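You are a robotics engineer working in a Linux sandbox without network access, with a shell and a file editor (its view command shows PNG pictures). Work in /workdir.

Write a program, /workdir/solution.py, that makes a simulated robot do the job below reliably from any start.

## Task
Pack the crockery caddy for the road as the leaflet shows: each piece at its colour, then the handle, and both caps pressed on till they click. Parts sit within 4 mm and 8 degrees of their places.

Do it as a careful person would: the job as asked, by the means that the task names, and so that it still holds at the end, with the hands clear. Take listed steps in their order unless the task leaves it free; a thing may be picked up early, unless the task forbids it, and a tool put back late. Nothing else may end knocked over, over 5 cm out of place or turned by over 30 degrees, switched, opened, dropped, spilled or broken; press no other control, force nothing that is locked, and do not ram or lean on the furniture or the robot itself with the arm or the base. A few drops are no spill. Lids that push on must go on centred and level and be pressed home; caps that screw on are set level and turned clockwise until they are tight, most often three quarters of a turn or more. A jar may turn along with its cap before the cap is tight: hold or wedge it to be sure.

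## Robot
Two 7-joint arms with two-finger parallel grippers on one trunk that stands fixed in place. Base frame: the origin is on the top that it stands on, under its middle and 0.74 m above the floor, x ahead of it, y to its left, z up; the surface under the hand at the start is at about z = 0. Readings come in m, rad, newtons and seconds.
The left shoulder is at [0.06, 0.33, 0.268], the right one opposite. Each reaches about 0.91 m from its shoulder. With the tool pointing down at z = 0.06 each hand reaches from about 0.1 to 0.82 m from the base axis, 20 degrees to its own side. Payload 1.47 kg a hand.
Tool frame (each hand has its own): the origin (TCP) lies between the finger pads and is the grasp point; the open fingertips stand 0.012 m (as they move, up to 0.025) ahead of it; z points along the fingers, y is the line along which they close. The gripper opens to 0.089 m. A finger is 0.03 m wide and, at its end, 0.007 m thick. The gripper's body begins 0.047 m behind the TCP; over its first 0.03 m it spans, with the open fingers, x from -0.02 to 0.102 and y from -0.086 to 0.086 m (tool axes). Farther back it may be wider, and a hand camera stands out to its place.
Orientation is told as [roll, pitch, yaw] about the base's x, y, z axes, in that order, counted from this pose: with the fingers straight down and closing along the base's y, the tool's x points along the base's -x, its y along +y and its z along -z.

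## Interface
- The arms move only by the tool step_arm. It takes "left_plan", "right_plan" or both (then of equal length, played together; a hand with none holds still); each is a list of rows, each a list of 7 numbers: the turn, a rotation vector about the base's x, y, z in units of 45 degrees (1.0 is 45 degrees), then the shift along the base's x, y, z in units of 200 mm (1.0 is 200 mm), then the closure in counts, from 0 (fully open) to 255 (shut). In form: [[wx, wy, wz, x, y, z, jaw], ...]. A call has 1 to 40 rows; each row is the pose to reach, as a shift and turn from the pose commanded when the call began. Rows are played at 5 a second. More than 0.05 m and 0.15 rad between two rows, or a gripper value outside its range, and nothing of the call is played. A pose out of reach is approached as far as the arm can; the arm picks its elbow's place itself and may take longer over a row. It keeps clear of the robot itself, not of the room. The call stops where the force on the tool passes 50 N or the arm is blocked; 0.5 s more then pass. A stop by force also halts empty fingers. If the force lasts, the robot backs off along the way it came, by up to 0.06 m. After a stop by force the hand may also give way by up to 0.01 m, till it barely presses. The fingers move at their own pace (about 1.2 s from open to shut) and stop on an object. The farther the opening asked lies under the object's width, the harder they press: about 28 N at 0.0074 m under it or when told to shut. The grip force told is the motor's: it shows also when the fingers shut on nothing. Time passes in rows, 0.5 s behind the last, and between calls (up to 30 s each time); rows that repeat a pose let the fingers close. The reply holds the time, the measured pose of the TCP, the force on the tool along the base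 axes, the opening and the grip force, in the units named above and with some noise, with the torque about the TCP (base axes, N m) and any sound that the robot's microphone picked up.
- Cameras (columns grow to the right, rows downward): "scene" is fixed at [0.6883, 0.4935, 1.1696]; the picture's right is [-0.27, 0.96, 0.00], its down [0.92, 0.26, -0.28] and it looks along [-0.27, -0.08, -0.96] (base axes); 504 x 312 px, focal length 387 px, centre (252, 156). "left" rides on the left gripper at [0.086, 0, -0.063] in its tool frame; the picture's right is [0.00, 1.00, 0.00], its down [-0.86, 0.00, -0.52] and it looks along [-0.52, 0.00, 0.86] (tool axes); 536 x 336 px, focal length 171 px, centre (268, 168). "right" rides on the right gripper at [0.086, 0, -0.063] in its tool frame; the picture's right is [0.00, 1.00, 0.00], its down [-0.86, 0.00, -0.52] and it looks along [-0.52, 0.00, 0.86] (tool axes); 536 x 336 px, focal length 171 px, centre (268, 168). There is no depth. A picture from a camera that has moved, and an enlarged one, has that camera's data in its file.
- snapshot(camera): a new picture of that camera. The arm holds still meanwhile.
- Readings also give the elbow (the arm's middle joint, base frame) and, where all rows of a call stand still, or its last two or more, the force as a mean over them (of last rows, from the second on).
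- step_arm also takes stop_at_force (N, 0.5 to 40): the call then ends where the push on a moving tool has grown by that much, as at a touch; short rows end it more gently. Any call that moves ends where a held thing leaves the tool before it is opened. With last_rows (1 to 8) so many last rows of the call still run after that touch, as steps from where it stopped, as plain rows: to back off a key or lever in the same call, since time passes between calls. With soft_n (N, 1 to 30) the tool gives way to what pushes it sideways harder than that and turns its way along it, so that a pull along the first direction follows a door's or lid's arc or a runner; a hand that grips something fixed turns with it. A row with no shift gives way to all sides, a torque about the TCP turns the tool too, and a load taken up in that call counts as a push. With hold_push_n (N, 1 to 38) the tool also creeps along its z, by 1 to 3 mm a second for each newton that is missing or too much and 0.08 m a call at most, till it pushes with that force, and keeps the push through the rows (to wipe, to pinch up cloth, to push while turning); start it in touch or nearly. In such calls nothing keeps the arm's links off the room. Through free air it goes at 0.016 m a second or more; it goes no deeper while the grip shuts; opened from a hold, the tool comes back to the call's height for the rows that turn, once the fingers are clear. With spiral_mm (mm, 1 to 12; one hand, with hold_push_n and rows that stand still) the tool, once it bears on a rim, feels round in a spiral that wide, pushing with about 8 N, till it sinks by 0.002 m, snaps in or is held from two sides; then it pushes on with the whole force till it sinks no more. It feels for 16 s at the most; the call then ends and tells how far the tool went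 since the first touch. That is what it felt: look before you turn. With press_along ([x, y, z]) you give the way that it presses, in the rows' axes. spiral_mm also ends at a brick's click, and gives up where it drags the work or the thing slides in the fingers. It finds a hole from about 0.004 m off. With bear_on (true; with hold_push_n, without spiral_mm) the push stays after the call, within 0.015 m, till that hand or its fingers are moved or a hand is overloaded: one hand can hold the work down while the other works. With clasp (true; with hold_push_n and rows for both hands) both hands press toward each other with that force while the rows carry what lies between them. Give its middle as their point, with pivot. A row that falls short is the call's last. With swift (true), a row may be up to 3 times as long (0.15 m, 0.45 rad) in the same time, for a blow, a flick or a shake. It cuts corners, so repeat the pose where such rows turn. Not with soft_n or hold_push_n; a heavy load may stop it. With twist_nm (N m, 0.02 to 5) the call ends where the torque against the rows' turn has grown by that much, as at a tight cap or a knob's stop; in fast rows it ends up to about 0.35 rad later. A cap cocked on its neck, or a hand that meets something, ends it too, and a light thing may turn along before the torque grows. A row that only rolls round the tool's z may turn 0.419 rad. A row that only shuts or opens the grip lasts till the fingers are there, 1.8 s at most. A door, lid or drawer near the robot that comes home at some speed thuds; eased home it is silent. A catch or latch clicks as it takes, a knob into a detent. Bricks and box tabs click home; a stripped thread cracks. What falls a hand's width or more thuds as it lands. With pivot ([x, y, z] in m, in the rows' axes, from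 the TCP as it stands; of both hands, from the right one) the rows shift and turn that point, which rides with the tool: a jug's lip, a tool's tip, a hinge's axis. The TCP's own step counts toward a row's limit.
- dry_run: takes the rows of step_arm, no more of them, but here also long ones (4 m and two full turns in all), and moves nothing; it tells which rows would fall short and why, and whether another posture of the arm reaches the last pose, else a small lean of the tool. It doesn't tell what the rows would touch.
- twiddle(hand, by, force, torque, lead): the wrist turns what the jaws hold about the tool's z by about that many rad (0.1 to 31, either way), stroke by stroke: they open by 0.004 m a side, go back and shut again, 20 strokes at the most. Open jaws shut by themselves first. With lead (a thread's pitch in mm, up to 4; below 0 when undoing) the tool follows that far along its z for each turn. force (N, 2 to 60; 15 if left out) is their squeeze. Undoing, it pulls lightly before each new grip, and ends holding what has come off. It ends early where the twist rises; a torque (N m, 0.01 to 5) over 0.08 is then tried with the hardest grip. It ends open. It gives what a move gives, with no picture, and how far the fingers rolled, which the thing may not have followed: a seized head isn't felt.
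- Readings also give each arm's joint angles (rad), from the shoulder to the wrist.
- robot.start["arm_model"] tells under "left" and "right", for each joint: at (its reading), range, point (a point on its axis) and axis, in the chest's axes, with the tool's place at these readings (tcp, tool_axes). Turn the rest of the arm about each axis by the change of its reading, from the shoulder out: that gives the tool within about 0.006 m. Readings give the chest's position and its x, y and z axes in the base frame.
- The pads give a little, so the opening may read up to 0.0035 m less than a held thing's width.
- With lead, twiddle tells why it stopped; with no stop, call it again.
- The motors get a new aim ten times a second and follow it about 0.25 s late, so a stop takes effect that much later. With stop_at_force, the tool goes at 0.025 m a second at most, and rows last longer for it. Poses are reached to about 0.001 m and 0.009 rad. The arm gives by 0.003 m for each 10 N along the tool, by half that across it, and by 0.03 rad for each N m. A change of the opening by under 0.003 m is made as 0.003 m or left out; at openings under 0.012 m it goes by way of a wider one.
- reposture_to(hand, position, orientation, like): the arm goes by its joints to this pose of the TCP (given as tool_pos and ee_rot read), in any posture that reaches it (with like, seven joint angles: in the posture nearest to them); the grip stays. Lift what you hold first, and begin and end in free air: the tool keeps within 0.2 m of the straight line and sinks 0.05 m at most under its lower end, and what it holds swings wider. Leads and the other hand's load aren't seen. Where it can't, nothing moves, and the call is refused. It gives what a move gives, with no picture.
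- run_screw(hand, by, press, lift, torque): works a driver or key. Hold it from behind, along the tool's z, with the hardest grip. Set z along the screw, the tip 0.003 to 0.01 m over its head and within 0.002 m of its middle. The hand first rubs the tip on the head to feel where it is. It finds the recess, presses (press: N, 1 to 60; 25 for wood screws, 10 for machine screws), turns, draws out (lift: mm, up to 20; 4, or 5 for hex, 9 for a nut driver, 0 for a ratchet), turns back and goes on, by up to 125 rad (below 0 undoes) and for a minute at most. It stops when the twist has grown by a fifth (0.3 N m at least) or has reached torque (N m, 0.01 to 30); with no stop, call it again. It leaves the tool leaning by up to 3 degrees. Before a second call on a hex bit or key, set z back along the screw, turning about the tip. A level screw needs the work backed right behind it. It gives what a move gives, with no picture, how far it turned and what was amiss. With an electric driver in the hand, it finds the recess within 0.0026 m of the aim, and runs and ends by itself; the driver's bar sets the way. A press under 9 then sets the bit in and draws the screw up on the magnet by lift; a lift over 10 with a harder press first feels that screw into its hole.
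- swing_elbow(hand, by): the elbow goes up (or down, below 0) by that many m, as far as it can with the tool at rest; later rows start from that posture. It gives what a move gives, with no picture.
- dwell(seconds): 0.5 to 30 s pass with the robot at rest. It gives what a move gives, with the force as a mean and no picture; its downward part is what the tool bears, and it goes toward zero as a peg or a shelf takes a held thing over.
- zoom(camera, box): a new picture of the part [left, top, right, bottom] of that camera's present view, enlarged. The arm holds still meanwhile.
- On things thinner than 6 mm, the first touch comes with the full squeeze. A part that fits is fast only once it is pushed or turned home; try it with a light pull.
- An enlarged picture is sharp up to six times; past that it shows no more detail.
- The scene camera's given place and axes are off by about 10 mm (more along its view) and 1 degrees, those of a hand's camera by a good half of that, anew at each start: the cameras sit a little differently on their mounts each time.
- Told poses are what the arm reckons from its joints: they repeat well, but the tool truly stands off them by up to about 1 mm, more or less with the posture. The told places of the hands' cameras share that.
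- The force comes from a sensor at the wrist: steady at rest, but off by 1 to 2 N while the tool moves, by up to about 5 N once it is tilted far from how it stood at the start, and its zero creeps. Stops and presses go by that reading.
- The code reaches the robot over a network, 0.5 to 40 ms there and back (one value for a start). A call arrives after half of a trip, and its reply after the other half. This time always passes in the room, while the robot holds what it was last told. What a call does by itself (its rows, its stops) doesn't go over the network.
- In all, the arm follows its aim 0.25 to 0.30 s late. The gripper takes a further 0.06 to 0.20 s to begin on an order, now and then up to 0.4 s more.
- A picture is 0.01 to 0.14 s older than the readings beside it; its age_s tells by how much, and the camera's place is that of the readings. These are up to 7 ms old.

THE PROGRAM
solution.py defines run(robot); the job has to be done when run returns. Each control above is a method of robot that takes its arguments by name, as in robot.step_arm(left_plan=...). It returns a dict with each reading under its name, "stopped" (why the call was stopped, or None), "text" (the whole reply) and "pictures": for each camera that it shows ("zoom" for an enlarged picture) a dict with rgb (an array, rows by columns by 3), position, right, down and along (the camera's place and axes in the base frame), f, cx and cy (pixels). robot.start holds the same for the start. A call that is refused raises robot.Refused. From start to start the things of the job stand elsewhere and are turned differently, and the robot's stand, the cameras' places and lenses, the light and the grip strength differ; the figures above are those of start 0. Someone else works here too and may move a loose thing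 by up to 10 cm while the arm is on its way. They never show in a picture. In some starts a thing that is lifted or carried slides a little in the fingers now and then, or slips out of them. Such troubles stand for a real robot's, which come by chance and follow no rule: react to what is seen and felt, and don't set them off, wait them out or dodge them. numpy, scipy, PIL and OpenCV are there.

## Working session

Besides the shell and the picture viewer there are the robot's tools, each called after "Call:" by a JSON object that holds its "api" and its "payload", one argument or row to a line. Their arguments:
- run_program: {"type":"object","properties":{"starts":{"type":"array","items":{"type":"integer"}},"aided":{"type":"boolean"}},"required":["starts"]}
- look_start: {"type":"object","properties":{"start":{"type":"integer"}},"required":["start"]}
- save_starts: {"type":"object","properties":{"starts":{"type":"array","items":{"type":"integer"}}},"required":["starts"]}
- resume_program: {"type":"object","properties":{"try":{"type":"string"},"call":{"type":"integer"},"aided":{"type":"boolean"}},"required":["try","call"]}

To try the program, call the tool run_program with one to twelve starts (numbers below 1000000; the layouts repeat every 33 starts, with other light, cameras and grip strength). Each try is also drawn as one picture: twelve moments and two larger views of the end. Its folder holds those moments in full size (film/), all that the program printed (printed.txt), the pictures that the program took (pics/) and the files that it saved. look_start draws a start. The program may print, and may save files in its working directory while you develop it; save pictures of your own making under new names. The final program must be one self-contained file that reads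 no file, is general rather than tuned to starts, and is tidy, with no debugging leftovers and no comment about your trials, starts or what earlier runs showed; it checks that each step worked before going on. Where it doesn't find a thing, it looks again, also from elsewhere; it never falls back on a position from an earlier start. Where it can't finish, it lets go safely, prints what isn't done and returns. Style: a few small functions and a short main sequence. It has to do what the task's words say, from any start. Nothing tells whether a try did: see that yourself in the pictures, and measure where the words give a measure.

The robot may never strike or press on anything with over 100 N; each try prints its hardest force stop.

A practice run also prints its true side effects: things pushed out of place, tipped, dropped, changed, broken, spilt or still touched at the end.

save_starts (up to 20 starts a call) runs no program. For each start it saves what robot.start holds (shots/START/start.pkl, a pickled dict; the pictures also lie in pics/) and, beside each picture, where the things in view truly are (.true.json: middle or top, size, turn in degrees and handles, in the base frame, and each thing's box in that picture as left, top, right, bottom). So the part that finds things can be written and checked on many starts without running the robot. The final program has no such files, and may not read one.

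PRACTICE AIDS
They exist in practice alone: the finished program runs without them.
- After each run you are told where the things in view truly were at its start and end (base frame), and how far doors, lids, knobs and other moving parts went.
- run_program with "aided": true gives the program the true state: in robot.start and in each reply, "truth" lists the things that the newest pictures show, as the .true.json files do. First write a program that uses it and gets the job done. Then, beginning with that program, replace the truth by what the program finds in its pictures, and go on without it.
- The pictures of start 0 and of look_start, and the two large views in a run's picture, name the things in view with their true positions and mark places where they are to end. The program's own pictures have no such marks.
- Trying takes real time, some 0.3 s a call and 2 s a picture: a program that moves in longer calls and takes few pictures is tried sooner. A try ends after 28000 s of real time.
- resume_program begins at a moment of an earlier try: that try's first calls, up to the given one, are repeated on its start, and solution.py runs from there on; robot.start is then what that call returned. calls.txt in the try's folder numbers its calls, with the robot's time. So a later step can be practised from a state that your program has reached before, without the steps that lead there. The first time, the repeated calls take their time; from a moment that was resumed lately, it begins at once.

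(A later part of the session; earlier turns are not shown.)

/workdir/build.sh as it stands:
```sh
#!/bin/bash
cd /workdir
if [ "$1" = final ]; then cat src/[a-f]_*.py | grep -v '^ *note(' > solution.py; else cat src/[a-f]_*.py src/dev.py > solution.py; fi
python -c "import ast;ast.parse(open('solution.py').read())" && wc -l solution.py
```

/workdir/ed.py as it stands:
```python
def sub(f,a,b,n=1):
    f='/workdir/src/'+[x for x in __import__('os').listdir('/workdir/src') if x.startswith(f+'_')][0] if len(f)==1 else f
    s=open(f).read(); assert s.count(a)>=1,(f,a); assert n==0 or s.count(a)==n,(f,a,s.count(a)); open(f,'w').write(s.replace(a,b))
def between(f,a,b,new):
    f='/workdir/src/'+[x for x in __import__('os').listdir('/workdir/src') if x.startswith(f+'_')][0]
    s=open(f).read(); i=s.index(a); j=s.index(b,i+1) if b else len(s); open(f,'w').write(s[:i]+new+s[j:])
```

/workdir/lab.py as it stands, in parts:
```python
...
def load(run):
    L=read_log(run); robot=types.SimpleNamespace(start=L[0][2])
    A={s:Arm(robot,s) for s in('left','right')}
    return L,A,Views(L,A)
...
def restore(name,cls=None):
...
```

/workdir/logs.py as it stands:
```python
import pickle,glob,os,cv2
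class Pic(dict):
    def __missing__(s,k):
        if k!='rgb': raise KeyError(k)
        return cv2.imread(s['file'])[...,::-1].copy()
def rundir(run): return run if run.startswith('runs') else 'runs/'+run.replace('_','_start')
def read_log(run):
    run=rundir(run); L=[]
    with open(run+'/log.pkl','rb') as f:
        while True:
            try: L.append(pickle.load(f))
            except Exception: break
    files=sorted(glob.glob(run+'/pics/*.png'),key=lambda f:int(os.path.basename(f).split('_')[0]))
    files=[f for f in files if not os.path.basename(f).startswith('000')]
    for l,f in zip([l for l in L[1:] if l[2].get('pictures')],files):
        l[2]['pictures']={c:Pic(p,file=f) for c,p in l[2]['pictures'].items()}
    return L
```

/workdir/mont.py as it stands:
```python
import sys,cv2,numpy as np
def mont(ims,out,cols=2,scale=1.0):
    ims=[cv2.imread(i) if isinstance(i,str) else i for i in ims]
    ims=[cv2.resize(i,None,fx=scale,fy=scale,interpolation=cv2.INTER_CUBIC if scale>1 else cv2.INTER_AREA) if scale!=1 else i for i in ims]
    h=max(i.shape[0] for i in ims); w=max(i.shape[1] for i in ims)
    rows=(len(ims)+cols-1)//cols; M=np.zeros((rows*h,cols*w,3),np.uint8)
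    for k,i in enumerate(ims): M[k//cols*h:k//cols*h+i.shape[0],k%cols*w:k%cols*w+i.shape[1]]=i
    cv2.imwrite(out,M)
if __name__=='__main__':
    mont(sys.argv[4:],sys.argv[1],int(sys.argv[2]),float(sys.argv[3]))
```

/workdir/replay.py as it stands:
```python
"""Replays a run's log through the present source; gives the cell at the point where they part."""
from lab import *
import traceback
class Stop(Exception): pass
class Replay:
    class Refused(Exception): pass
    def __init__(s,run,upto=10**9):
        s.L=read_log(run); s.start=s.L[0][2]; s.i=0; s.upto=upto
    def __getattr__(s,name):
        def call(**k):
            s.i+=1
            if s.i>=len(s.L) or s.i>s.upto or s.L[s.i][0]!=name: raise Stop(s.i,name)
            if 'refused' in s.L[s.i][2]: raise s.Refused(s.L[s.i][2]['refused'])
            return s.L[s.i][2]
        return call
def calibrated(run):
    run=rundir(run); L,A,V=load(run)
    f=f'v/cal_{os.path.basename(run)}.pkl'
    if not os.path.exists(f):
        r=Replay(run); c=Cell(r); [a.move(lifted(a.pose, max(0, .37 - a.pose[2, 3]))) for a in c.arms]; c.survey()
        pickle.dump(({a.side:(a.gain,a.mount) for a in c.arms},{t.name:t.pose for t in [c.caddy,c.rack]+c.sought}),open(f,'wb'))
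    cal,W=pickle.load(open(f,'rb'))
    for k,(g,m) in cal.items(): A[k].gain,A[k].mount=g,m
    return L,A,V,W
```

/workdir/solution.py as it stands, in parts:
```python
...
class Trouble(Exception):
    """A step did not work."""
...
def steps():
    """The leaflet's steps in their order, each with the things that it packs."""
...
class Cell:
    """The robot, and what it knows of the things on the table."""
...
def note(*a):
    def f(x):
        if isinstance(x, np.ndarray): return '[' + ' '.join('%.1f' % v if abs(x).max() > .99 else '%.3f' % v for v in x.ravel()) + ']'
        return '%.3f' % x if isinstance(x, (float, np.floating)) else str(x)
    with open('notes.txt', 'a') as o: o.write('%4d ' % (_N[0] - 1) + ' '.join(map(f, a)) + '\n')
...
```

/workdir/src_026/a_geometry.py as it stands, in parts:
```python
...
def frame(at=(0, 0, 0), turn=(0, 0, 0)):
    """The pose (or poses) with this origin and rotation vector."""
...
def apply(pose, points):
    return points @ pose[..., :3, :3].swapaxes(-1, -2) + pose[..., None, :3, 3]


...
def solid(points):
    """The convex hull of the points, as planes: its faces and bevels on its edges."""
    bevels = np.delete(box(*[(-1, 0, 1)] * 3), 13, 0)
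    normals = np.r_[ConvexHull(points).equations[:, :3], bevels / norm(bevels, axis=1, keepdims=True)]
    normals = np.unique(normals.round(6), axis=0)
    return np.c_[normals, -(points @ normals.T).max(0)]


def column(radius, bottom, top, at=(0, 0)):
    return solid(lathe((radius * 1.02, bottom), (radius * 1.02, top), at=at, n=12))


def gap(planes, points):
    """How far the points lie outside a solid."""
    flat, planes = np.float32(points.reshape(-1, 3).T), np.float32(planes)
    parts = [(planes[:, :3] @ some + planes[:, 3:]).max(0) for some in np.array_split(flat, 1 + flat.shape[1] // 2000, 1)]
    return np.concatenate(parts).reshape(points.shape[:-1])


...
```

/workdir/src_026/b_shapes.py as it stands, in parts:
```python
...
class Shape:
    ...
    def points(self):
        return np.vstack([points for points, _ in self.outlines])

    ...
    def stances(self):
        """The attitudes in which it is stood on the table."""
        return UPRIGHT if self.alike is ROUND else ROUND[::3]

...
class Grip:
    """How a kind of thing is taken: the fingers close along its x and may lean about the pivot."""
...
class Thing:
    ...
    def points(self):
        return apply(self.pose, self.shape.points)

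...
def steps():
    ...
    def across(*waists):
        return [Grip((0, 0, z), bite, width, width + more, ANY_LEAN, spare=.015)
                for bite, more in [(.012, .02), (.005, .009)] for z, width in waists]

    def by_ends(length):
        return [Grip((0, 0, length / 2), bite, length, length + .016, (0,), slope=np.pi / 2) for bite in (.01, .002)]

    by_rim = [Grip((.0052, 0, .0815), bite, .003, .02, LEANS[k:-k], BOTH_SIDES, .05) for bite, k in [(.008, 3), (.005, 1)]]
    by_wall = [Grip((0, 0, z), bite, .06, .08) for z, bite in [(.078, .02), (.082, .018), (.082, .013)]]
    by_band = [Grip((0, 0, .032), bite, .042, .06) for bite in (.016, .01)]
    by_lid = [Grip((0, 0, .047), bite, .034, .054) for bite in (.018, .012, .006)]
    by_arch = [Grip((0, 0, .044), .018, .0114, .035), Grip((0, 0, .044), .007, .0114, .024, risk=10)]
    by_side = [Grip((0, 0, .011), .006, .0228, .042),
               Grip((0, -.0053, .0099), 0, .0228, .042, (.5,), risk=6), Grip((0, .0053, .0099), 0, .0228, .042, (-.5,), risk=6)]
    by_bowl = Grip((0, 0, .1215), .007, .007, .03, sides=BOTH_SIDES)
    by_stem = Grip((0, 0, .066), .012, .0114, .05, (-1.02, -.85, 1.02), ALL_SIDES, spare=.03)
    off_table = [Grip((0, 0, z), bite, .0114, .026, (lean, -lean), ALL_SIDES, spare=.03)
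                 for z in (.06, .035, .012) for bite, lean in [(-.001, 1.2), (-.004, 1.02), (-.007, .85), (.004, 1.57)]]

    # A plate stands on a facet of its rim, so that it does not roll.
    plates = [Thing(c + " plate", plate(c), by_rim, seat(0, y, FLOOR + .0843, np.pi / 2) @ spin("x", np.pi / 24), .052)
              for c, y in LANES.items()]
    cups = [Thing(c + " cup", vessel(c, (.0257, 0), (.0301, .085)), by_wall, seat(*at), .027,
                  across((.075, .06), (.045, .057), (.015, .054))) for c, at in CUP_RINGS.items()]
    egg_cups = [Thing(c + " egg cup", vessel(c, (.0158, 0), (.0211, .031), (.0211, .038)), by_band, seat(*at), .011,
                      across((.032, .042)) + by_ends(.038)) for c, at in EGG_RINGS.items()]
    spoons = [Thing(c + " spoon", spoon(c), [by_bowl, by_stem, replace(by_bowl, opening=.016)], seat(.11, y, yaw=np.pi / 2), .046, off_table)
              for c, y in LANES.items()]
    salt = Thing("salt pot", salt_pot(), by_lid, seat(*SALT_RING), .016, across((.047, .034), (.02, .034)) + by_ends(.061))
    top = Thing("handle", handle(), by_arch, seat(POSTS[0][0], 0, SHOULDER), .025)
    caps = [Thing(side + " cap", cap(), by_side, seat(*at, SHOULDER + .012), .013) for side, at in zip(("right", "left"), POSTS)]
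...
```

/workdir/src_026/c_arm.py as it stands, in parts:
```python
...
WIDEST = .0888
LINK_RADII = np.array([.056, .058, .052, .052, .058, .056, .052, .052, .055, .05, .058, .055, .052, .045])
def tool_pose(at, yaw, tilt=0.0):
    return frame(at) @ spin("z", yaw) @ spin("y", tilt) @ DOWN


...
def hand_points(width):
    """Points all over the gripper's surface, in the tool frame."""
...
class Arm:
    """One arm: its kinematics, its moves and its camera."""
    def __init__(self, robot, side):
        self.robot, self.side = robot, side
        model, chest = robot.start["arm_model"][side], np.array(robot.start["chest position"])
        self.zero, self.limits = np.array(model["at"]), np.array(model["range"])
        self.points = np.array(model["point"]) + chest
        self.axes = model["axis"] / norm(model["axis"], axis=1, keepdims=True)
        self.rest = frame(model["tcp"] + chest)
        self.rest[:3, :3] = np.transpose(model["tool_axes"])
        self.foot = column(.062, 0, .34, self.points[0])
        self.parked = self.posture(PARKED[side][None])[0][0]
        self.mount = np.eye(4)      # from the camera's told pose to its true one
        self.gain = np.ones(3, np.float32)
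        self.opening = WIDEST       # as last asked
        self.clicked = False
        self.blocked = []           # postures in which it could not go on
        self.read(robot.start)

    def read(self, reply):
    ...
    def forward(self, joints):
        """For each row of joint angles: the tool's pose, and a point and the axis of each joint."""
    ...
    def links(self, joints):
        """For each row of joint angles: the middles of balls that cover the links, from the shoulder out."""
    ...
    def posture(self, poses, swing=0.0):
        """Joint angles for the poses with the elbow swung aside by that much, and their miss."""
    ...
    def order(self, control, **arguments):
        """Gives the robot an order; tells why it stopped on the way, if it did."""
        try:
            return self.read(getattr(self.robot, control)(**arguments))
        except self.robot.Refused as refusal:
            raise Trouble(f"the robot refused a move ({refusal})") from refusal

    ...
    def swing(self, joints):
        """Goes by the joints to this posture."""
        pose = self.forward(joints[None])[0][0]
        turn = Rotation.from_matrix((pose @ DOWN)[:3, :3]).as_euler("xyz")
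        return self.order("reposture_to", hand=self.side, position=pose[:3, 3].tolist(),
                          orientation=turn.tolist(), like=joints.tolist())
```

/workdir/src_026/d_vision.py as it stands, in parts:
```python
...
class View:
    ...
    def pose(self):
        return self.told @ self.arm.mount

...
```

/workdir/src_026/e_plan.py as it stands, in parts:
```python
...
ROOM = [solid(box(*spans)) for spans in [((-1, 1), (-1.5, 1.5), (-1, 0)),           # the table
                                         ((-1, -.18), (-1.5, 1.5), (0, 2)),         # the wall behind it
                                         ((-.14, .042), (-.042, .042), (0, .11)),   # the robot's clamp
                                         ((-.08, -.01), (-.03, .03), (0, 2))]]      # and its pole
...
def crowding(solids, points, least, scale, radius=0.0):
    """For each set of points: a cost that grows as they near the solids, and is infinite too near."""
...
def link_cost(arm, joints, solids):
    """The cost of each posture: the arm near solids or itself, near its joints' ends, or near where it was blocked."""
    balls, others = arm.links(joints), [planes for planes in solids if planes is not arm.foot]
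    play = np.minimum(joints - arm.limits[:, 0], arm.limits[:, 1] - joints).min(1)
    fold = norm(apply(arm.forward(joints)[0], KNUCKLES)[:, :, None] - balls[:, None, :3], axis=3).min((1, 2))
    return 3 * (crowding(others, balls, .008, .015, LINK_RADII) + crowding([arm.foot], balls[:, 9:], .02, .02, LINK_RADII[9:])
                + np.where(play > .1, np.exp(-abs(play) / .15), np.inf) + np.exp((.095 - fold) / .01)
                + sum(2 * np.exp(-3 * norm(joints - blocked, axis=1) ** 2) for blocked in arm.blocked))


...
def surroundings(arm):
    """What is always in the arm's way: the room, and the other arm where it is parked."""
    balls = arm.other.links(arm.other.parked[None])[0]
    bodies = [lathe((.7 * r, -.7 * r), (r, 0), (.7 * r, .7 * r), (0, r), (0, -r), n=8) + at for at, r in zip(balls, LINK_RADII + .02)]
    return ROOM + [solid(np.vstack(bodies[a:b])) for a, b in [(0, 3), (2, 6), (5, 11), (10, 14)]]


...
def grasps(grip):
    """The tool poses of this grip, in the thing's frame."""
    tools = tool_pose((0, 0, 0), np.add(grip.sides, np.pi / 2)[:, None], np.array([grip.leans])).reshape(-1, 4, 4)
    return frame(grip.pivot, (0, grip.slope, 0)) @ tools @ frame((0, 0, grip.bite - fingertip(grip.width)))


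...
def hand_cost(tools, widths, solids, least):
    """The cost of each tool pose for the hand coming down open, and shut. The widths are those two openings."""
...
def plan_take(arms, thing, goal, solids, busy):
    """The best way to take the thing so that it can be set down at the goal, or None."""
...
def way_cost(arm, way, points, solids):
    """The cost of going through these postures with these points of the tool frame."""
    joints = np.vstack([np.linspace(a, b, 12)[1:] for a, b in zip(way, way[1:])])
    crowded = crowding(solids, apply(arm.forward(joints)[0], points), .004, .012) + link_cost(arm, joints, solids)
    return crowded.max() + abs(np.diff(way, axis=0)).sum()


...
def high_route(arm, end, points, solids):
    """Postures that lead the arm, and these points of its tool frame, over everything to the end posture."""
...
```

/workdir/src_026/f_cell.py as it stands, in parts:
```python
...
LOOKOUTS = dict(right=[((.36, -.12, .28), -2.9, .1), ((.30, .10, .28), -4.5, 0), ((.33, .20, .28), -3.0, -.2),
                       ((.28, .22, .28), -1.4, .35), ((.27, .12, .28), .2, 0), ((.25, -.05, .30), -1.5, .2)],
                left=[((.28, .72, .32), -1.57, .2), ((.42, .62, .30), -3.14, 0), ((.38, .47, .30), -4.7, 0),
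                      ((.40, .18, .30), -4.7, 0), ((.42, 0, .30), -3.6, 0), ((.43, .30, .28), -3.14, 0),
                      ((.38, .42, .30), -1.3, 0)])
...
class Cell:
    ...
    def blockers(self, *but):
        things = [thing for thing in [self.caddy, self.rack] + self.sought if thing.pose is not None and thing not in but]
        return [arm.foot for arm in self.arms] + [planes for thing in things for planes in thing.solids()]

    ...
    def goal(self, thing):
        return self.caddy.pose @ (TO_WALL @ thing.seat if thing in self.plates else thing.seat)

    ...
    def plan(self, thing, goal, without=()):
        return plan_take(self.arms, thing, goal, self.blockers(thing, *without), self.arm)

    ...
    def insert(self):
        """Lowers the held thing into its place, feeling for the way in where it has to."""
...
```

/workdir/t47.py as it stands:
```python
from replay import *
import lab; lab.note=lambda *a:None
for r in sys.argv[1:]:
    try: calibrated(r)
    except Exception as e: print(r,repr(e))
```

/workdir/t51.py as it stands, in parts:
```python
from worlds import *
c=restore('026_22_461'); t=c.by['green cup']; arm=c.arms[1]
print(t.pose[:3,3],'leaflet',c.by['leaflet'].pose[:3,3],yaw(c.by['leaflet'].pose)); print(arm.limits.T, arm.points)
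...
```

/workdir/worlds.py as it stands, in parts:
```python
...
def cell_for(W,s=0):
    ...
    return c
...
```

```bash
cd /workdir && cat > t53.py <<'E'
from lab import *
OK=pickle.load(open('v/swings.pkl','rb'))
r=types.SimpleNamespace(start=pickle.load(open('shots/0/start.pkl','rb'))); A={s:Arm(r,s) for s in('left','right')}
for s in A:
    X=[x for x in OK if x[2]==s]; a=A[s]; o=A['left' if s=='right' else 'right']
    q=np.array([x[4] for x in X]); qo=np.array([x[5] for x in X]); ref=np.array([x[7] for x in X])
    T=a.forward(q)[0]; B=a.links(q); Bo=o.links(qo); H=apply(T,hand_points(.06)[::6])
    m={}
    m['hand-other']=np.array([(norm(h[:,None]-b[None],axis=2)-LINK_RADII).min() for h,b in zip(H,Bo)])
    m['hand-ofoot']=gap(o.foot,H).min(1)
    m['link-other']=(norm(B[:,:,None]-Bo[:,None],axis=3)-LINK_RADII[:,None]-LINK_RADII).min((1,2))
    m['link-pole']=(gap(ROOM[3],B)-LINK_RADII).min(1)
    m['hand-pole']=gap(ROOM[3],H).min(1)
    m['link-axis']=(norm(B[...,:2],axis=2)-LINK_RADII).min(1)
    for k,v in m.items():
        print(s,k,'refused',np.round(v[ref]*1000),'accepted min',np.round(np.sort(v[~ref])[[0,1,2,5,10,30,100]]*1000))
E
OMP_NUM_THREADS=1 python t53.py | cut -c1-220; python - <<'E'
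import sys; sys.path.insert(0,'/workdir')
import os; os.chdir('/workdir')
from logs import *
L=read_log('026_27'); print(L[409][2]); print(L[0][2]['text'][:0])
E
```

```text
left hand-other refused [744. 335. 333. 965. 965. 784.  55.  54.  55.  55.  55.  55.] accepted min [ 89.  90.  90. 105. 106. 135. 171.]
left hand-ofoot refused [696. 324. 322. 930. 930. 757.  47.  46.  47.  47.  47.  47.] accepted min [ 77.  80.  80.  94. 113. 150. 207.]
left link-other refused [543. 244. 240. 487. 487. 325.  72.  72.  70.  72.  70.  72.] accepted min [ 76.  83.  96.  98. 104. 125. 178.]
left link-pole refused [236.  54.  53. 180. 180.  92.  75.  75.  75.  75.  75.  75.] accepted min [10. 22. 23. 26. 27. 40. 56.]
left hand-pole refused [549. 120. 119. 674. 674. 463. 131. 132. 132. 132. 132. 132.] accepted min [ 42.  54.  58.  73.  91. 120. 158.]
left link-axis refused [278.  64.  63. 214. 214. 107.  69.  69.  69.  69.  69.  69.] accepted min [27. 33. 35. 52. 58. 70. 90.]
right hand-other refused [] accepted min [34. 43. 44. 45. 50. 52. 65.]
right hand-ofoot refused [] accepted min [ 69.  69.  69.  84.  85.  87. 104.]
right link-other refused [] accepted min [ 78.  78.  78.  78.  78.  89. 115.]
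right link-pole refused [] accepted min [ 34.  48.  49.  51.  60.  61. 102.]
right hand-pole refused [] accepted min [ 31.  37.  38.  43.  91. 179. 179.]
right link-axis refused [] accepted min [ 44.  47.  47.  52.  75.  76. 117.]
{'refused': 'it found no way there; nothing moved'}
```

View /workdir/runs/026_start27/film.png

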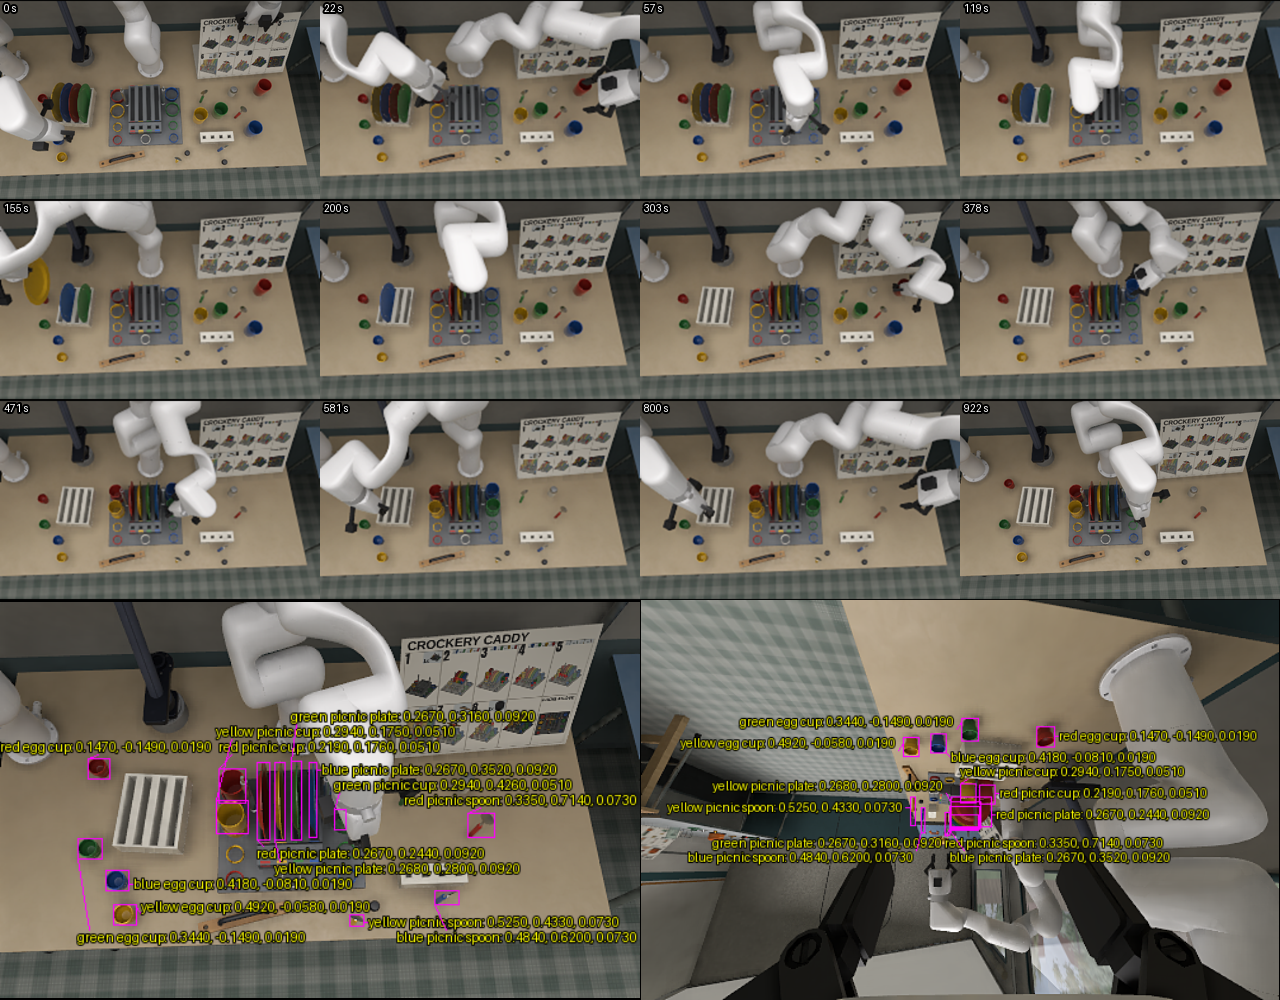

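```bash
cd /workdir && cat > t54.py <<'E'
import glob,re,numpy as np
n=0
for d in sorted(glob.glob('runs/0[12]*_start*')):
    try: lines=open(d+'/notes.txt').read().split('\n')
    except: continue
    if int(d[5:8])<17: continue
    n+=1; cur=None
    for l in lines:
        m=re.match(r' *(\d+) ([a-z ]+?) [\d.]+ (left|right) tilt',l)
        if m: cur=m[2]
        m=re.match(r' *(\d+)   doubt (.*?) ([\d.]+) ([\d.]+) \[(.*)\]',l)
        if m and float(m[4])>.3+float(m[3]):
            v=np.array(m[5].split(),float); print(d[5:].replace('start',''),m[1],m[2],'|',cur if cur!=m[2] else '=',v[:2],round(np.hypot(*v[:2])))
print(n)
E
python t54.py | cut -c1-110; cat t16.py | head -40
```

```text
017_19 381 green plate | = [35.3 -7.6] 36
017_3 297 yellow cup | = [-54.2  45. ] 70
018_10 386 yellow cup | = [57.1 59. ] 82
018_19 373 blue cup | = [-32.4  42.7] 54
018_5 770 handle | = [  1.9 -81.2] 81
018_6 326 green cup | = [-43.7 -40. ] 59
018_7 233 red cup | = [-75.3  19.5] 78
018_8 228 blue plate | yellow plate [-0.5  2.2] 2
019_42 511 blue cup | = [-5.2  3.3] 6
019_44 695 salt pot | = [23.1 71. ] 75
019_45 270 blue cup | = [-66. -19.] 69
020_45 436 yellow cup | = [38.5 48.1] 62
020_50 490 yellow egg cup | = [61.8 51.7] 81
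021_67 571 green cup | = [17.  88.6] 90
021_67 1356 yellow egg cup | = [13.2 -1.5] 13
021_69 468 yellow cup | = [-84.2   9.5] 85
021_71 2586 spoon stand | green spoon [ 14.2 104.4] 105
021_71 2598 green cup | green spoon [-42.6 109. ] 117
021_71 2687 caddy | green spoon [-33.4 145.2] 149
021_73 431 blue cup | = [-28.2 -50.9] 58
022_104 1098 red cup | = [52.1 64.2] 83
022_105 179 blue plate | = [ 57.1 -21. ] 61
022_105 683 red egg cup | = [ 8.8 63.8] 64
022_107 440 green cup | = [41.6 66. ] 78
023_134 678 green cup | = [-25.4  56.3] 62
023_134 1108 yellow cup | green spoon [50.8 31.7] 60
023_134 2013 yellow cup | green spoon [54.  35.5] 65
023_143 984 green cup | green spoon [27.9 12.3] 30
023_143 992 green cup | green spoon [17.5  8.3] 19
023_143 999 green cup | green spoon [-18.3  -8. ] 20
023_143 1087 green cup | green spoon [26.9  4.5] 27
023_143 1095 green cup | green spoon [15.7  7.3] 17
023_143 1102 green cup | green spoon [-15.9  -7.4] 18
023_143 1480 green cup | salt pot [ 27.5 -19.2] 34
023_143 1601 green cup | green spoon [10.8 41. ] 42
023_150 439 red cup | = [ 46.5 -37. ] 59
023_151 218 red cup | = [-11.6  87.6] 88
024_165 571 red cup | = [62.7 31.3] 70
024_167 311 yellow cup | = [33.8 89.2] 95
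024_174 155 green plate | = [ 85.7 -17.2] 87
024_175 1277 blue cup | = [35.  69.8] 78
024_182 313 yellow cup | = [ 17.3 -63.6] 66
025_209 276 blue cup | = [-53.4  27.1] 60
025_210 314 yellow cup | = [ 7.  74.5] 75
025_212 452 green egg cup | = [ 31.1 -68.3] 75
026_20 487 blue egg cup | = [ -2.4 -77.7] 78
026_21 414 yellow cup | = [78.   8.6] 78
026_22 374 green cup | = [-81.6  23.8] 85
026_25 123 blue plate | yellow plate [ 1.8 -3.7] 4
026_25 273 blue plate | = [ 2.4 -8. ] 8
026_26 310 yellow cup | = [-38.8  77.5] 87
026_27 406 red egg cup | = [-75.2  22.2] 78
76
import sys,glob,numpy as np
from logs import *
for d in sorted(sum([glob.glob(f'runs/{a}_start*') for a in sys.argv[1:]],[])):
    if not glob.glob(d+'/log.pkl'): continue
    L=read_log(d)
    for i,l in enumerate(L):
        r=l[2]
        if 'left the' in str(r.get('stopped')):
            s='left' if 'left_plan' in l[1] else 'right' if 'right_plan' in l[1] else l[1]['hand']
            j=i-1
            while not (L[j][0]=='step_arm' and L[j][2][s+'_gripper_force']>10 and L[j-1][2].get(s+'_gripper_force',99)<10): j-=1
            k=i-1
            while 'clock' not in L[k][2] or s+'_tool_pos' not in L[k][2]: k-=1
            print(d[5:].replace('start',''),i,l[0][:4],'w%.3f'%L[j][2][s+'_width'],'t %.1f-%.1f'%(L[k][2]['clock']-L[j][2]['clock'],r['clock']-L[j][2]['clock']),'h %.0f>%.0f'%tuple(1000*(x[2][s+'_tool_pos'][2]-L[j][2][s+'_tool_pos'][2]) for x in (L[k],l)),'xy %.0f'%(1000*np.linalg.norm(np.subtract(r[s+'_tool_pos'],L[j][2][s+'_tool_pos'])[:2])),r['stopped'][:22],r.get('heard'))
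```

```bash
cd /workdir && (OMP_NUM_THREADS=1 timeout 400 python t47.py runs/026_start{20,21,22,23} 2>&1 | grep -v there &  OMP_NUM_THREADS=1 timeout 400 python t47.py runs/026_start{24,25,26,27} 2>&1 | grep -v there; wait); cat > t55.py <<'E'
from worlds import *
import lab; lab.note=lambda *a:None
c=restore('026_22_461'); t=c.by['green cup']; B=c.blockers(t)
for op in (.03,.024):
  for bite in (.014,.008):
    g=Grip((.026,0,.085),bite,.008,op,slope=.05)
    t0=time.time(); w=c.plan(replace(t,grips=[g]),c.goal(t),[t]); w2=c.plan(replace(t,grips=[g]),frame((.45,.62,0)),[t])
    for w in (w,w2):
        print(op,bite,w and (round(w.cost,1),w.arm.side,np.round((t.pose@w.hold)[:3,2],2),np.round((t.pose@w.hold)[:3,0],2),np.round(w.posture,2)),round(time.time()-t0,1))
    holds=grasps(g); tools=(t.pose@t.shape.alike@holds[:,None]).reshape(-1,4,4); h=hand_cost(tools,(op,.008),B,.001); print('  hand ok',np.isfinite(h).sum(),np.sort(h)[:5])
E
OMP_NUM_THREADS=1 python t55.py; ls v/cal_* | sed 's/.*start//;s/.pkl//' | awk '{print $1%33}' | sort -nu | tr '\n' ' '
```

```text
0.03 0.014 (np.float64(8.4), 'left', array([-0.61, -0.43, -0.66]), array([-0.5 , -0.43,  0.75]), array([-1.45, -0.71,  0.4 ,  2.44, -0.23,  2.09,  2.54])) 0.6
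0.03 0.014 (np.float64(8.1), 'left', array([-0.61, -0.43, -0.66]), array([-0.5 , -0.43,  0.75]), array([-1.45, -0.71,  0.4 ,  2.44, -0.23,  2.09,  2.54])) 0.6
  hand ok 20 [0.926  0.9682 1.1701 1.2934 1.398 ]
0.03 0.008 (np.float64(7.6), 'left', array([ 0.47, -0.14, -0.87]), array([-0.8 ,  0.35, -0.49]), array([-2.42, -0.9 ,  0.  ,  2.45,  0.23,  2.06,  0.38])) 0.5
0.03 0.008 (np.float64(7.3), 'left', array([-0.61, -0.43, -0.66]), array([-0.5 , -0.43,  0.75]), array([-1.44, -0.7 ,  0.4 ,  2.42, -0.23,  2.1 ,  2.55])) 0.5
  hand ok 22 [0.7418 0.8455 0.8997 1.144  1.235 ]
0.024 0.014 (np.float64(8.2), 'left', array([-0.61, -0.43, -0.66]), array([-0.5 , -0.43,  0.75]), array([-1.45, -0.71,  0.4 ,  2.44, -0.23,  2.09,  2.54])) 0.5
0.024 0.014 (np.float64(7.8), 'left', array([-0.61, -0.43, -0.66]), array([-0.5 , -0.43,  0.75]), array([-1.45, -0.71,  0.4 ,  2.44, -0.23,  2.09,  2.54])) 0.5
  hand ok 20 [0.7519 0.8672 0.9687 1.2491 1.2645]
0.024 0.008 (np.float64(7.4), 'left', array([-0.61, -0.43, -0.66]), array([-0.5 , -0.43,  0.75]), array([-1.44, -0.7 ,  0.4 ,  2.42, -0.23,  2.1 ,  2.55])) 0.5
0.024 0.008 (np.float64(7.1), 'left', array([-0.61, -0.43, -0.66]), array([-0.5 , -0.43,  0.75]), array([-1.44, -0.7 ,  0.4 ,  2.42, -0.23,  2.1 ,  2.55])) 0.5
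  hand ok 23 [0.6537 0.7272 0.8176 1.0063 1.0513]
0 1 2 3 4 5 6 7 8 9 10 11 12 13 14 15 16 17 18 19 20 21 22 23 24 25 26 27 
```

```bash
cd /workdir && cat > e4.py <<'E'
from ed import *
sub('b','''    by_wall = [Grip((0, 0, z), bite, .06, .08) for z, bite in [(.078, .02), (.082, .018), (.082, .013)]]
''','''    by_wall = [Grip((0, 0, z), bite, .06, .08) for z, bite in [(.078, .02), (.082, .018), (.082, .013)]]
    by_lip = Grip((.026, 0, .085), .014, .007, .03, slope=.05, spare=.015, risk=10)
''')
sub('b','''(.0301, .085)), by_wall, seat''','''(.0301, .085)), by_wall + [by_lip], seat''')
E
python e4.py; cat > t56.py <<'E'
"""Which shifts by the other person leave a thing that cannot be taken at all?"""
from worlds import *
import lab; lab.note=lambda *a:None
def anyworld(s):
    f=[f for f in sorted(glob.glob('v/cal_*_start*.pkl')) if int(f.split('start')[1][:-4])%33==s][-1]
    return pickle.load(open(f,'rb'))[1]
if __name__=='__main__':
  rng=np.random.default_rng(1); res=[]
  for s in map(int,sys.argv[2:]):
    W=anyworld(s); c=cell_for(W); c.table=np.array([-.1,-.4,.57,1.])
    if any(t.pose is None for t in c.sought): print(s,'incomplete'); continue
    for t in c.parts:
        if t not in c.plates:
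            home=t.pose; n=0
            for _ in range(40):
                a,r=rng.uniform(0,2*np.pi),rng.uniform(.055,.095); t.pose=frame((r*np.cos(a),r*np.sin(a),0))@home
                pts=apply(t.pose,t.shape.bulk)
                if pts[:,0].max()>.56 or min(gap(p,pts).min() for p in c.blockers(t)+ROOM[1:])<.015: continue
                loose=[o for o in c.loose() if o is not t]
                room=min(gap(p,pts).min() for p in c.blockers(t,*loose)+ROOM[1:]); n+=1
                if room>.09: res.append((s,t.name,t.pose,room,0))
                else:
                    w=c.plan(t,c.goal(t),loose)
                    if not w:
                        spot=frame((.45,.6,0)); 
                        for st in t.shape.stances[:2]: w=w or plan_take(c.arms,t,spot@st,c.blockers(t,*loose),c.arm) or plan_take(c.arms,t,frame((.45,-.1,0))@st,c.blockers(t,*loose),c.arm)
                    res.append((s,t.name,t.pose,room,w.cost if w else np.inf))
                    if not w or w.cost>14: print(s,t.name,np.round(t.pose[:2,3],3),'room %.0f'%(1000*room),w and round(w.cost,1),flush=True)
                if n>=(10 if ' cup' in t.name and 'egg' not in t.name else 4): break
            t.pose=home
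        t.pose,t.packed=c.goal(t),True
    pickle.dump(res,open(f'v/mc{sys.argv[1]}.pkl','wb'))
E
(OMP_NUM_THREADS=1 timeout 570 python t56.py a $(seq 0 2 27) > v/r0.txt 2>&1 & OMP_NUM_THREADS=1 timeout 570 python t56.py b $(seq 1 2 27) > v/r1.txt 2>&1; wait); sort -n v/r0.txt v/r1.txt | cut -c1-100; python - <<'E'
import pickle,numpy as np,collections
R=pickle.load(open('/workdir/v/mca.pkl','rb'))+pickle.load(open('/workdir/v/mcb.pkl','rb'))
print(sorted({r[0] for r in R}))
C=collections.defaultdict(list)
for r in R: C[' '.join(r[1].split()[1:]) or r[1]].append(r[4])
for k,v in C.items(): v=np.array(v); print(k,len(v),'inf',np.isinf(v).sum(),'>14',(v>14).sum())
E
```

```text
0 red spoon [0.055 0.437] room 30 None
0 red spoon [0.068 0.451] room 47 None
4 green spoon [-0.089  0.502] room 24 None
11 green cup [0.028 0.435] room 18 None
22 green cup [0.042 0.451] room 31 24.5
22 green cup [0.044 0.474] room 23 21.9
22 green cup [0.051 0.467] room 31 22.3
22 green cup [0.066 0.473] room 27 21.2
22 green cup [0.07 0.48] room 21 20.3
22 green cup [0.084 0.48 ] room 22 19.5
[0, 1, 2, 3, 4, 5, 6, 7, 8, 9, 10, 11, 12, 13, 14, 15, 16, 17, 18, 19, 20, 21, 22, 23, 24, 25, 26, 27]
cup 1006 inf 1 >14 7
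egg cup 445 inf 0 >14 0
spoon 446 inf 3 >14 3
pot 112 inf 0 >14 0
handle 108 inf 0 >14 0
cap 224 inf 0 >14 0
```

```bash
cd /workdir && cat > e4.py <<'E'
from ed import *
sub('c','''        return self.order("reposture_to", hand=self.side, position=pose[:3, 3].tolist(),
                          orientation=turn.tolist(), like=joints.tolist())
''','''        try:
            return self.order("reposture_to", hand=self.side, position=pose[:3, 3].tolist(),
                              orientation=turn.tolist(), like=joints.tolist())
        except Trouble:
            self.blocked.append(joints)
            raise
''')
sub('c','# postures in which it could not go on','# postures in which it could not go on, or which it refused')
sub('e','''    return 3 * (crowding(others, balls,''','''    shunned = sum(2 * np.exp(-3 * norm(joints - blocked, axis=1) ** 2) + np.exp(-2 * norm((joints - blocked)[:, :4], axis=1) ** 2)
                  for blocked in arm.blocked)
    return 3 * (crowding(others, balls,''')
sub('e',''' + np.exp((.095 - fold) / .01)
                + sum(2 * np.exp(-3 * norm(joints - blocked, axis=1) ** 2) for blocked in arm.blocked))''',''' + np.exp((.095 - fold) / .01) + shunned)''')
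sub('e','''    return ROOM + [solid(np.vstack(bodies[a:b])) for a, b in [(0, 3), (2, 6), (5, 11), (10, 14)]]''','''    links = [solid(np.vstack(bodies[a:b])) for a, b in [(0, 3), (2, 6), (5, 11), (10, 14)]]
    return ROOM + links + [column(.115, 0, .36, arm.other.points[0])]''')
sub('e','''"""What is always in the arm's way: the room, and the other arm where it is parked."""''','''"""What is always in the arm's way: the room, and the other arm where it is parked, with a berth round its foot."""''')
E
python e4.py; cat > t57.py <<'E'
from worlds import *
c=restore('026_27_408'); t=c.by['red egg cup']
for k in range(5):
    w=c.plan(t,c.goal(t)); print(round(w.cost,2),w.arm.side,np.round((t.pose@w.hold)[:3,2],2),np.round((t.pose@w.hold)[:3,0],2),np.round(w.posture,2), round(gap(w.arm.other.foot,apply(w.arm.forward(w.posture[None])[0][0],hand_points(.06))).min(),3))
    w.arm.blocked.append(w.posture)
c=restore('026_27_408')
for arm in c.arms:
    arm.joints=arm.parked
    for aside in (0,1):
        for at,yw,tilt in LOOKOUTS[arm.side]:
            q=arm.posture(tool_pose(np.add(at,(.03*aside,0,.04*aside)),yw+.3*aside,tilt)[None])[0][0]
            way=high_route(arm,q,hand_points(WIDEST),c.blockers()+surroundings(arm)); print(arm.side,aside,at,len(way),round(way_cost(arm,[arm.joints]+way,hand_points(WIDEST),c.blockers()+surroundings(arm)),1)); arm.joints=q
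E
OMP_NUM_THREADS=1 python t57.py; sed -n '/blue spoon [0-9]/,$p' runs/026_start26/notes.txt | grep -v "  there\|  hold\|  ease\|  tap\|  caddy\|  bias\|  width\|seated" | cut -c1-140 | head -40; grep -h "plate" runs/026_start25/notes.txt | cut -c1-130 | head -40
```

```text
2.33 left [-0.11 -0.13 -0.99] [ 0.66  0.74 -0.17] [ 1.33 -0.05  0.    2.    0.16  1.09  2.1 ] 0.091
3.39 left [-0.14 -0.09 -0.99] [ 0.82  0.54 -0.17] [ 0.1  -0.04  1.2   1.96  0.22  1.16  1.8 ] 0.093
4.19 right [-0.28 -0.18 -0.94] [-0.79 -0.52  0.33] [ 2.24 -1.2  -0.8   2.45 -0.42  1.82 -1.9 ] 0.34
4.45 right [-0.32 -0.1  -0.94] [-0.9  -0.3   0.33] [ 0.89 -0.73  0.    2.52  0.18  1.64 -2.59] 0.349
4.54 left [-0.16 -0.05 -0.99] [ 0.94  0.31 -0.17] [ 2.1   0.03 -0.8   1.91  0.2   1.21  1.55] 0.084
right 0 (0.36, -0.12, 0.28) 2 4.0
right 0 (0.3, 0.1, 0.28) 3 3.7
right 0 (0.33, 0.2, 0.28) 2 3.3
right 0 (0.28, 0.22, 0.28) 2 3.6
right 0 (0.27, 0.12, 0.28) 2 2.3
right 0 (0.25, -0.05, 0.3) 2 3.2
right 1 (0.36, -0.12, 0.28) 1 1.9
right 1 (0.3, 0.1, 0.28) 3 3.6
right 1 (0.33, 0.2, 0.28) 2 4.5
right 1 (0.28, 0.22, 0.28) 2 4.7
right 1 (0.27, 0.12, 0.28) 2 2.4
right 1 (0.25, -0.05, 0.3) 2 3.1
left 0 (0.28, 0.72, 0.32) 2 4.2
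left 0 (0.42, 0.62, 0.3) 2 2.3
left 0 (0.38, 0.47, 0.3) 2 2.4
left 0 (0.4, 0.18, 0.3) 1 1.9
left 0 (0.42, 0, 0.3) 2 2.6
left 0 (0.43, 0.3, 0.28) 1 1.8
left 0 (0.38, 0.42, 0.3) 2 2.4
left 1 (0.28, 0.72, 0.32) 1 2.4
left 1 (0.42, 0.62, 0.3) 2 2.3
left 1 (0.38, 0.47, 0.3) 2 2.3
left 1 (0.4, 0.18, 0.3) 1 1.7
left 1 (0.42, 0, 0.3) 2 2.6
left 1 (0.43, 0.3, 0.28) 1 1.7
left 1 (0.38, 0.42, 0.3) 2 2.2
 769 blue spoon 2.328 left tilt -9.740
 782   low [35, 35, 80, 93]
 786 TROUBLE blue spoon it slipped out of the fingers
 870   fallen blue spoon 0.237 0.660 [0.814 -0.580 0.000 0.367 0.552 0.006]
 870   fallen blue spoon 0.660 0.636 [0.816 -0.578 0.000 0.367 0.552 0.006]
 870   search blue spoon [0.367 0.552 0.006] 0.660
 870 TROUBLE blue spoon no room
 954 ASIDE blue spoon [0.260 0.557] [0.0 0.0 1.0]
 954 blue spoon 14.429 left tilt 41.299
 967   low [77, 43, 40, 38, 81, 85]
 973 TROUBLE blue spoon the robot refused a move (it found no way there; nothing moved)
1061   fallen blue spoon 0.301 0.607 [1.0 -0.1 0.0 0.3 0.6 0.0]
1061   fallen blue spoon 0.607 0.608 [1.0 -0.1 0.0 0.3 0.6 0.0]
1061   search blue spoon [0.264 0.575 0.006] 0.607
1061 ASIDE blue spoon [0.260 0.557] [0.0 0.0 1.0]
1061 blue spoon 7.234 left tilt 31.558
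1075   low [81, 72, 93, 81, 85]
1090   down [-0.0 -0.8 4.7] [-0.300 0.400 -0.200]
1175   fallen blue spoon 0.645 0.326 [1.0 -0.0 0.0 -0.0 1.0 0.0]
1175   fallen blue spoon 0.645 0.296 [-0.8 0.5 -0.2 -0.0 1.0 0.1]
1175   search blue spoon [0.261 0.558 0.001] 0.645
1175 blue spoon 2.438 left tilt -9.740
1191   low [34, 80, 93]
1204   down [0.125 -0.078 0.379] [-1.0 0.8 0.9]
1231 salt pot 5.918 left tilt -29.221
1246   low [34, 39, 45, 42, 55, 149]
1262   down [0.391 -0.209 0.370] [-0.9 1.0 0.4]
1281 handle 3.172 left tilt 38.961
1294   low [34, 188, 246]
1307   down [0.965 0.155 -0.296] [-1.2 1.3 2.0]
1326 right cap 9.354 left tilt -9.740
1341   low [34, 35, 42, 127, 257]
1356   down [0.2 -0.2 9.1] [-1.2 0.9 0.9]
1361   down [-0.4 -0.0 1.2] [-1.5 1.1 0.9]
1364 press 5.068 right -9.740
1373   push [-0.0 -0.9 6.8] [0.000 -0.100 0.200] False
1374   push [0.2 -1.1 4.9] [0.000 -0.100 0.000] False
1375   push [0.2 -0.8 3.7] [-0.100 -0.300 -0.100] False
1376   push [0.4 -0.6 2.6] [0.1 -0.5 1.8] False
1377   push [0.4 -0.4 2.6] [0.0 -0.6 3.6] False
  85   search red plate [0.367 0.021 0.089] 0.378
  85   search yellow plate [0.371 -0.050 0.089] 0.366
  85   there red plate [0.367 0.313 -0.560] 0.555
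  85   there yellow plate [0.117 -0.205 -0.539] 0.490
  85   there green plate [-0.417 -0.177 -0.185] 0.398
  85   there blue plate [0.271 0.056 -0.582] 0.548
  85 red plate 2.502 left tilt -19.481
  94   there red plate [0.1 -2.5 -0.1] 0.732
 114 yellow plate 1.808 left tilt -19.480
 120   doubt yellow plate 0.124 0.402 [35.4 -7.5 0.7]
 123   doubt blue plate 0.141 0.729 [1.8 -3.7 0.8]
 123 TROUBLE yellow plate a plate is not where it was
 208   there yellow plate [0.044 -0.776 -0.320] 0.599
 208   there green plate [-0.069 -0.086 -0.381] 0.519
 208   there blue plate [-1.4 2.9 -0.6] 0.629
 208   there red plate [-0.0 2.6 -2.5] 0.550
 208   there yellow plate [0.019 -0.057 -0.209] 0.600
 208   there green plate [-0.253 0.123 -0.359] 0.525
 208   there blue plate [0.015 -0.020 -0.376] 0.646
 208 yellow plate 1.868 left tilt -19.480
 217   there yellow plate [0.1 -2.4 -0.1] 0.727
 237 green plate 1.359 left tilt -19.480
 246   there green plate [0.1 -2.3 -0.1] 0.717
 266 blue plate 3.274 left tilt -19.479
 273   doubt blue plate 0.105 0.450 [2.4 -8.0 1.0]
 273 TROUBLE blue plate a plate is not where it was
 356   there blue plate [-2.3 1.0 -0.3] 0.381
 356   there red plate [-0.386 -0.444 -0.026] 0.647
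 356   there yellow plate [0.6 1.8 -0.8] 0.596
 356   there green plate [-0.479 -0.383 0.805] 0.597
 356   there blue plate [-0.038 0.000 -0.299] 0.390
 356 blue plate 3.242 left tilt -19.478
 365   there blue plate [-0.016 -0.356 -0.058] 0.435
 410   seated red plate [-0.095 -0.038 -0.714] [-0.434 -0.002 -0.253] 0.754 0.864
 410   seated yellow plate [0.9 -1.4 -0.4] [-0.127 -0.006 0.350] 0.409 0.781
 410   seated green plate [-0.7 -1.4 -0.6] [-0.037 -0.009 0.131] 0.638 0.831
 410   seated blue plate [0.2 -1.6 -0.8] [-0.039 -0.009 0.124] 0.420 0.886
 573   seated red plate [0.082 0.069 -0.463] [-0.567 -0.010 -0.148] 0.551 0.646
 573   seated yellow plate [0.9 -1.3 -0.3] [-0.168 -0.007 0.314] 0.462 0.742
 573   seated green plate [-0.5 -1.7 -0.8] [-0.080 -0.003 0.215] 0.472 0.766
```

```bash
cd /workdir && python - <<'E'
from logs import *
keys=[[round(float(v),4) for v in read_log(r)[0][2]['pictures']['scene']['position']] for r in ('025_199','025_201','025_202','025_205')]
print(keys)
open('src/x_grips.py','w').write('''

# ================================================================ practice: force the fallback grips on four known starts
_KEYS = %r
_pack, _press, _skipped = Cell.pack, Cell.press, []
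def _forced(self):
    return any(norm(np.subtract(self.robot.start["pictures"]["scene"]["position"], k)) < 2e-4 for k in _KEYS)
def _pack_forced(self, thing):
    if _forced(self) and not thing.troubles:
        grips = thing.grips
        few = grips[-2:] if thing in self.caps else grips[-1:] if thing in self.steps[1] else None
        if few:
            thing.grips = few
            if self.plan(thing, self.goal(thing)): note("FORCED", thing.name)
            else: thing.grips = grips
        try: return _pack(self, thing)
        finally: thing.grips = grips
    _pack(self, thing)
def _press_forced(self, cap):
    if _forced(self) and cap is self.caps[1] and not _skipped:
        _skipped.append(1); raise Trouble("test: not pressed")
    _press(self, cap)
Cell.pack, Cell.press = _pack_forced, _press_forced
''' % keys)
E
./build.sh; cat src/x_grips.py >> solution.py; python -c "import ast;ast.parse(open('solution.py').read())"; rm -rf src_027; cp -r src src_027
```

```text
[[1.0702, 1.0116, 1.0906], [0.7401, 0.9442, 0.9428], [0.9023, 0.8454, 0.9885], [0.6119, 0.4652, 1.146]]
1729 solution.py
```

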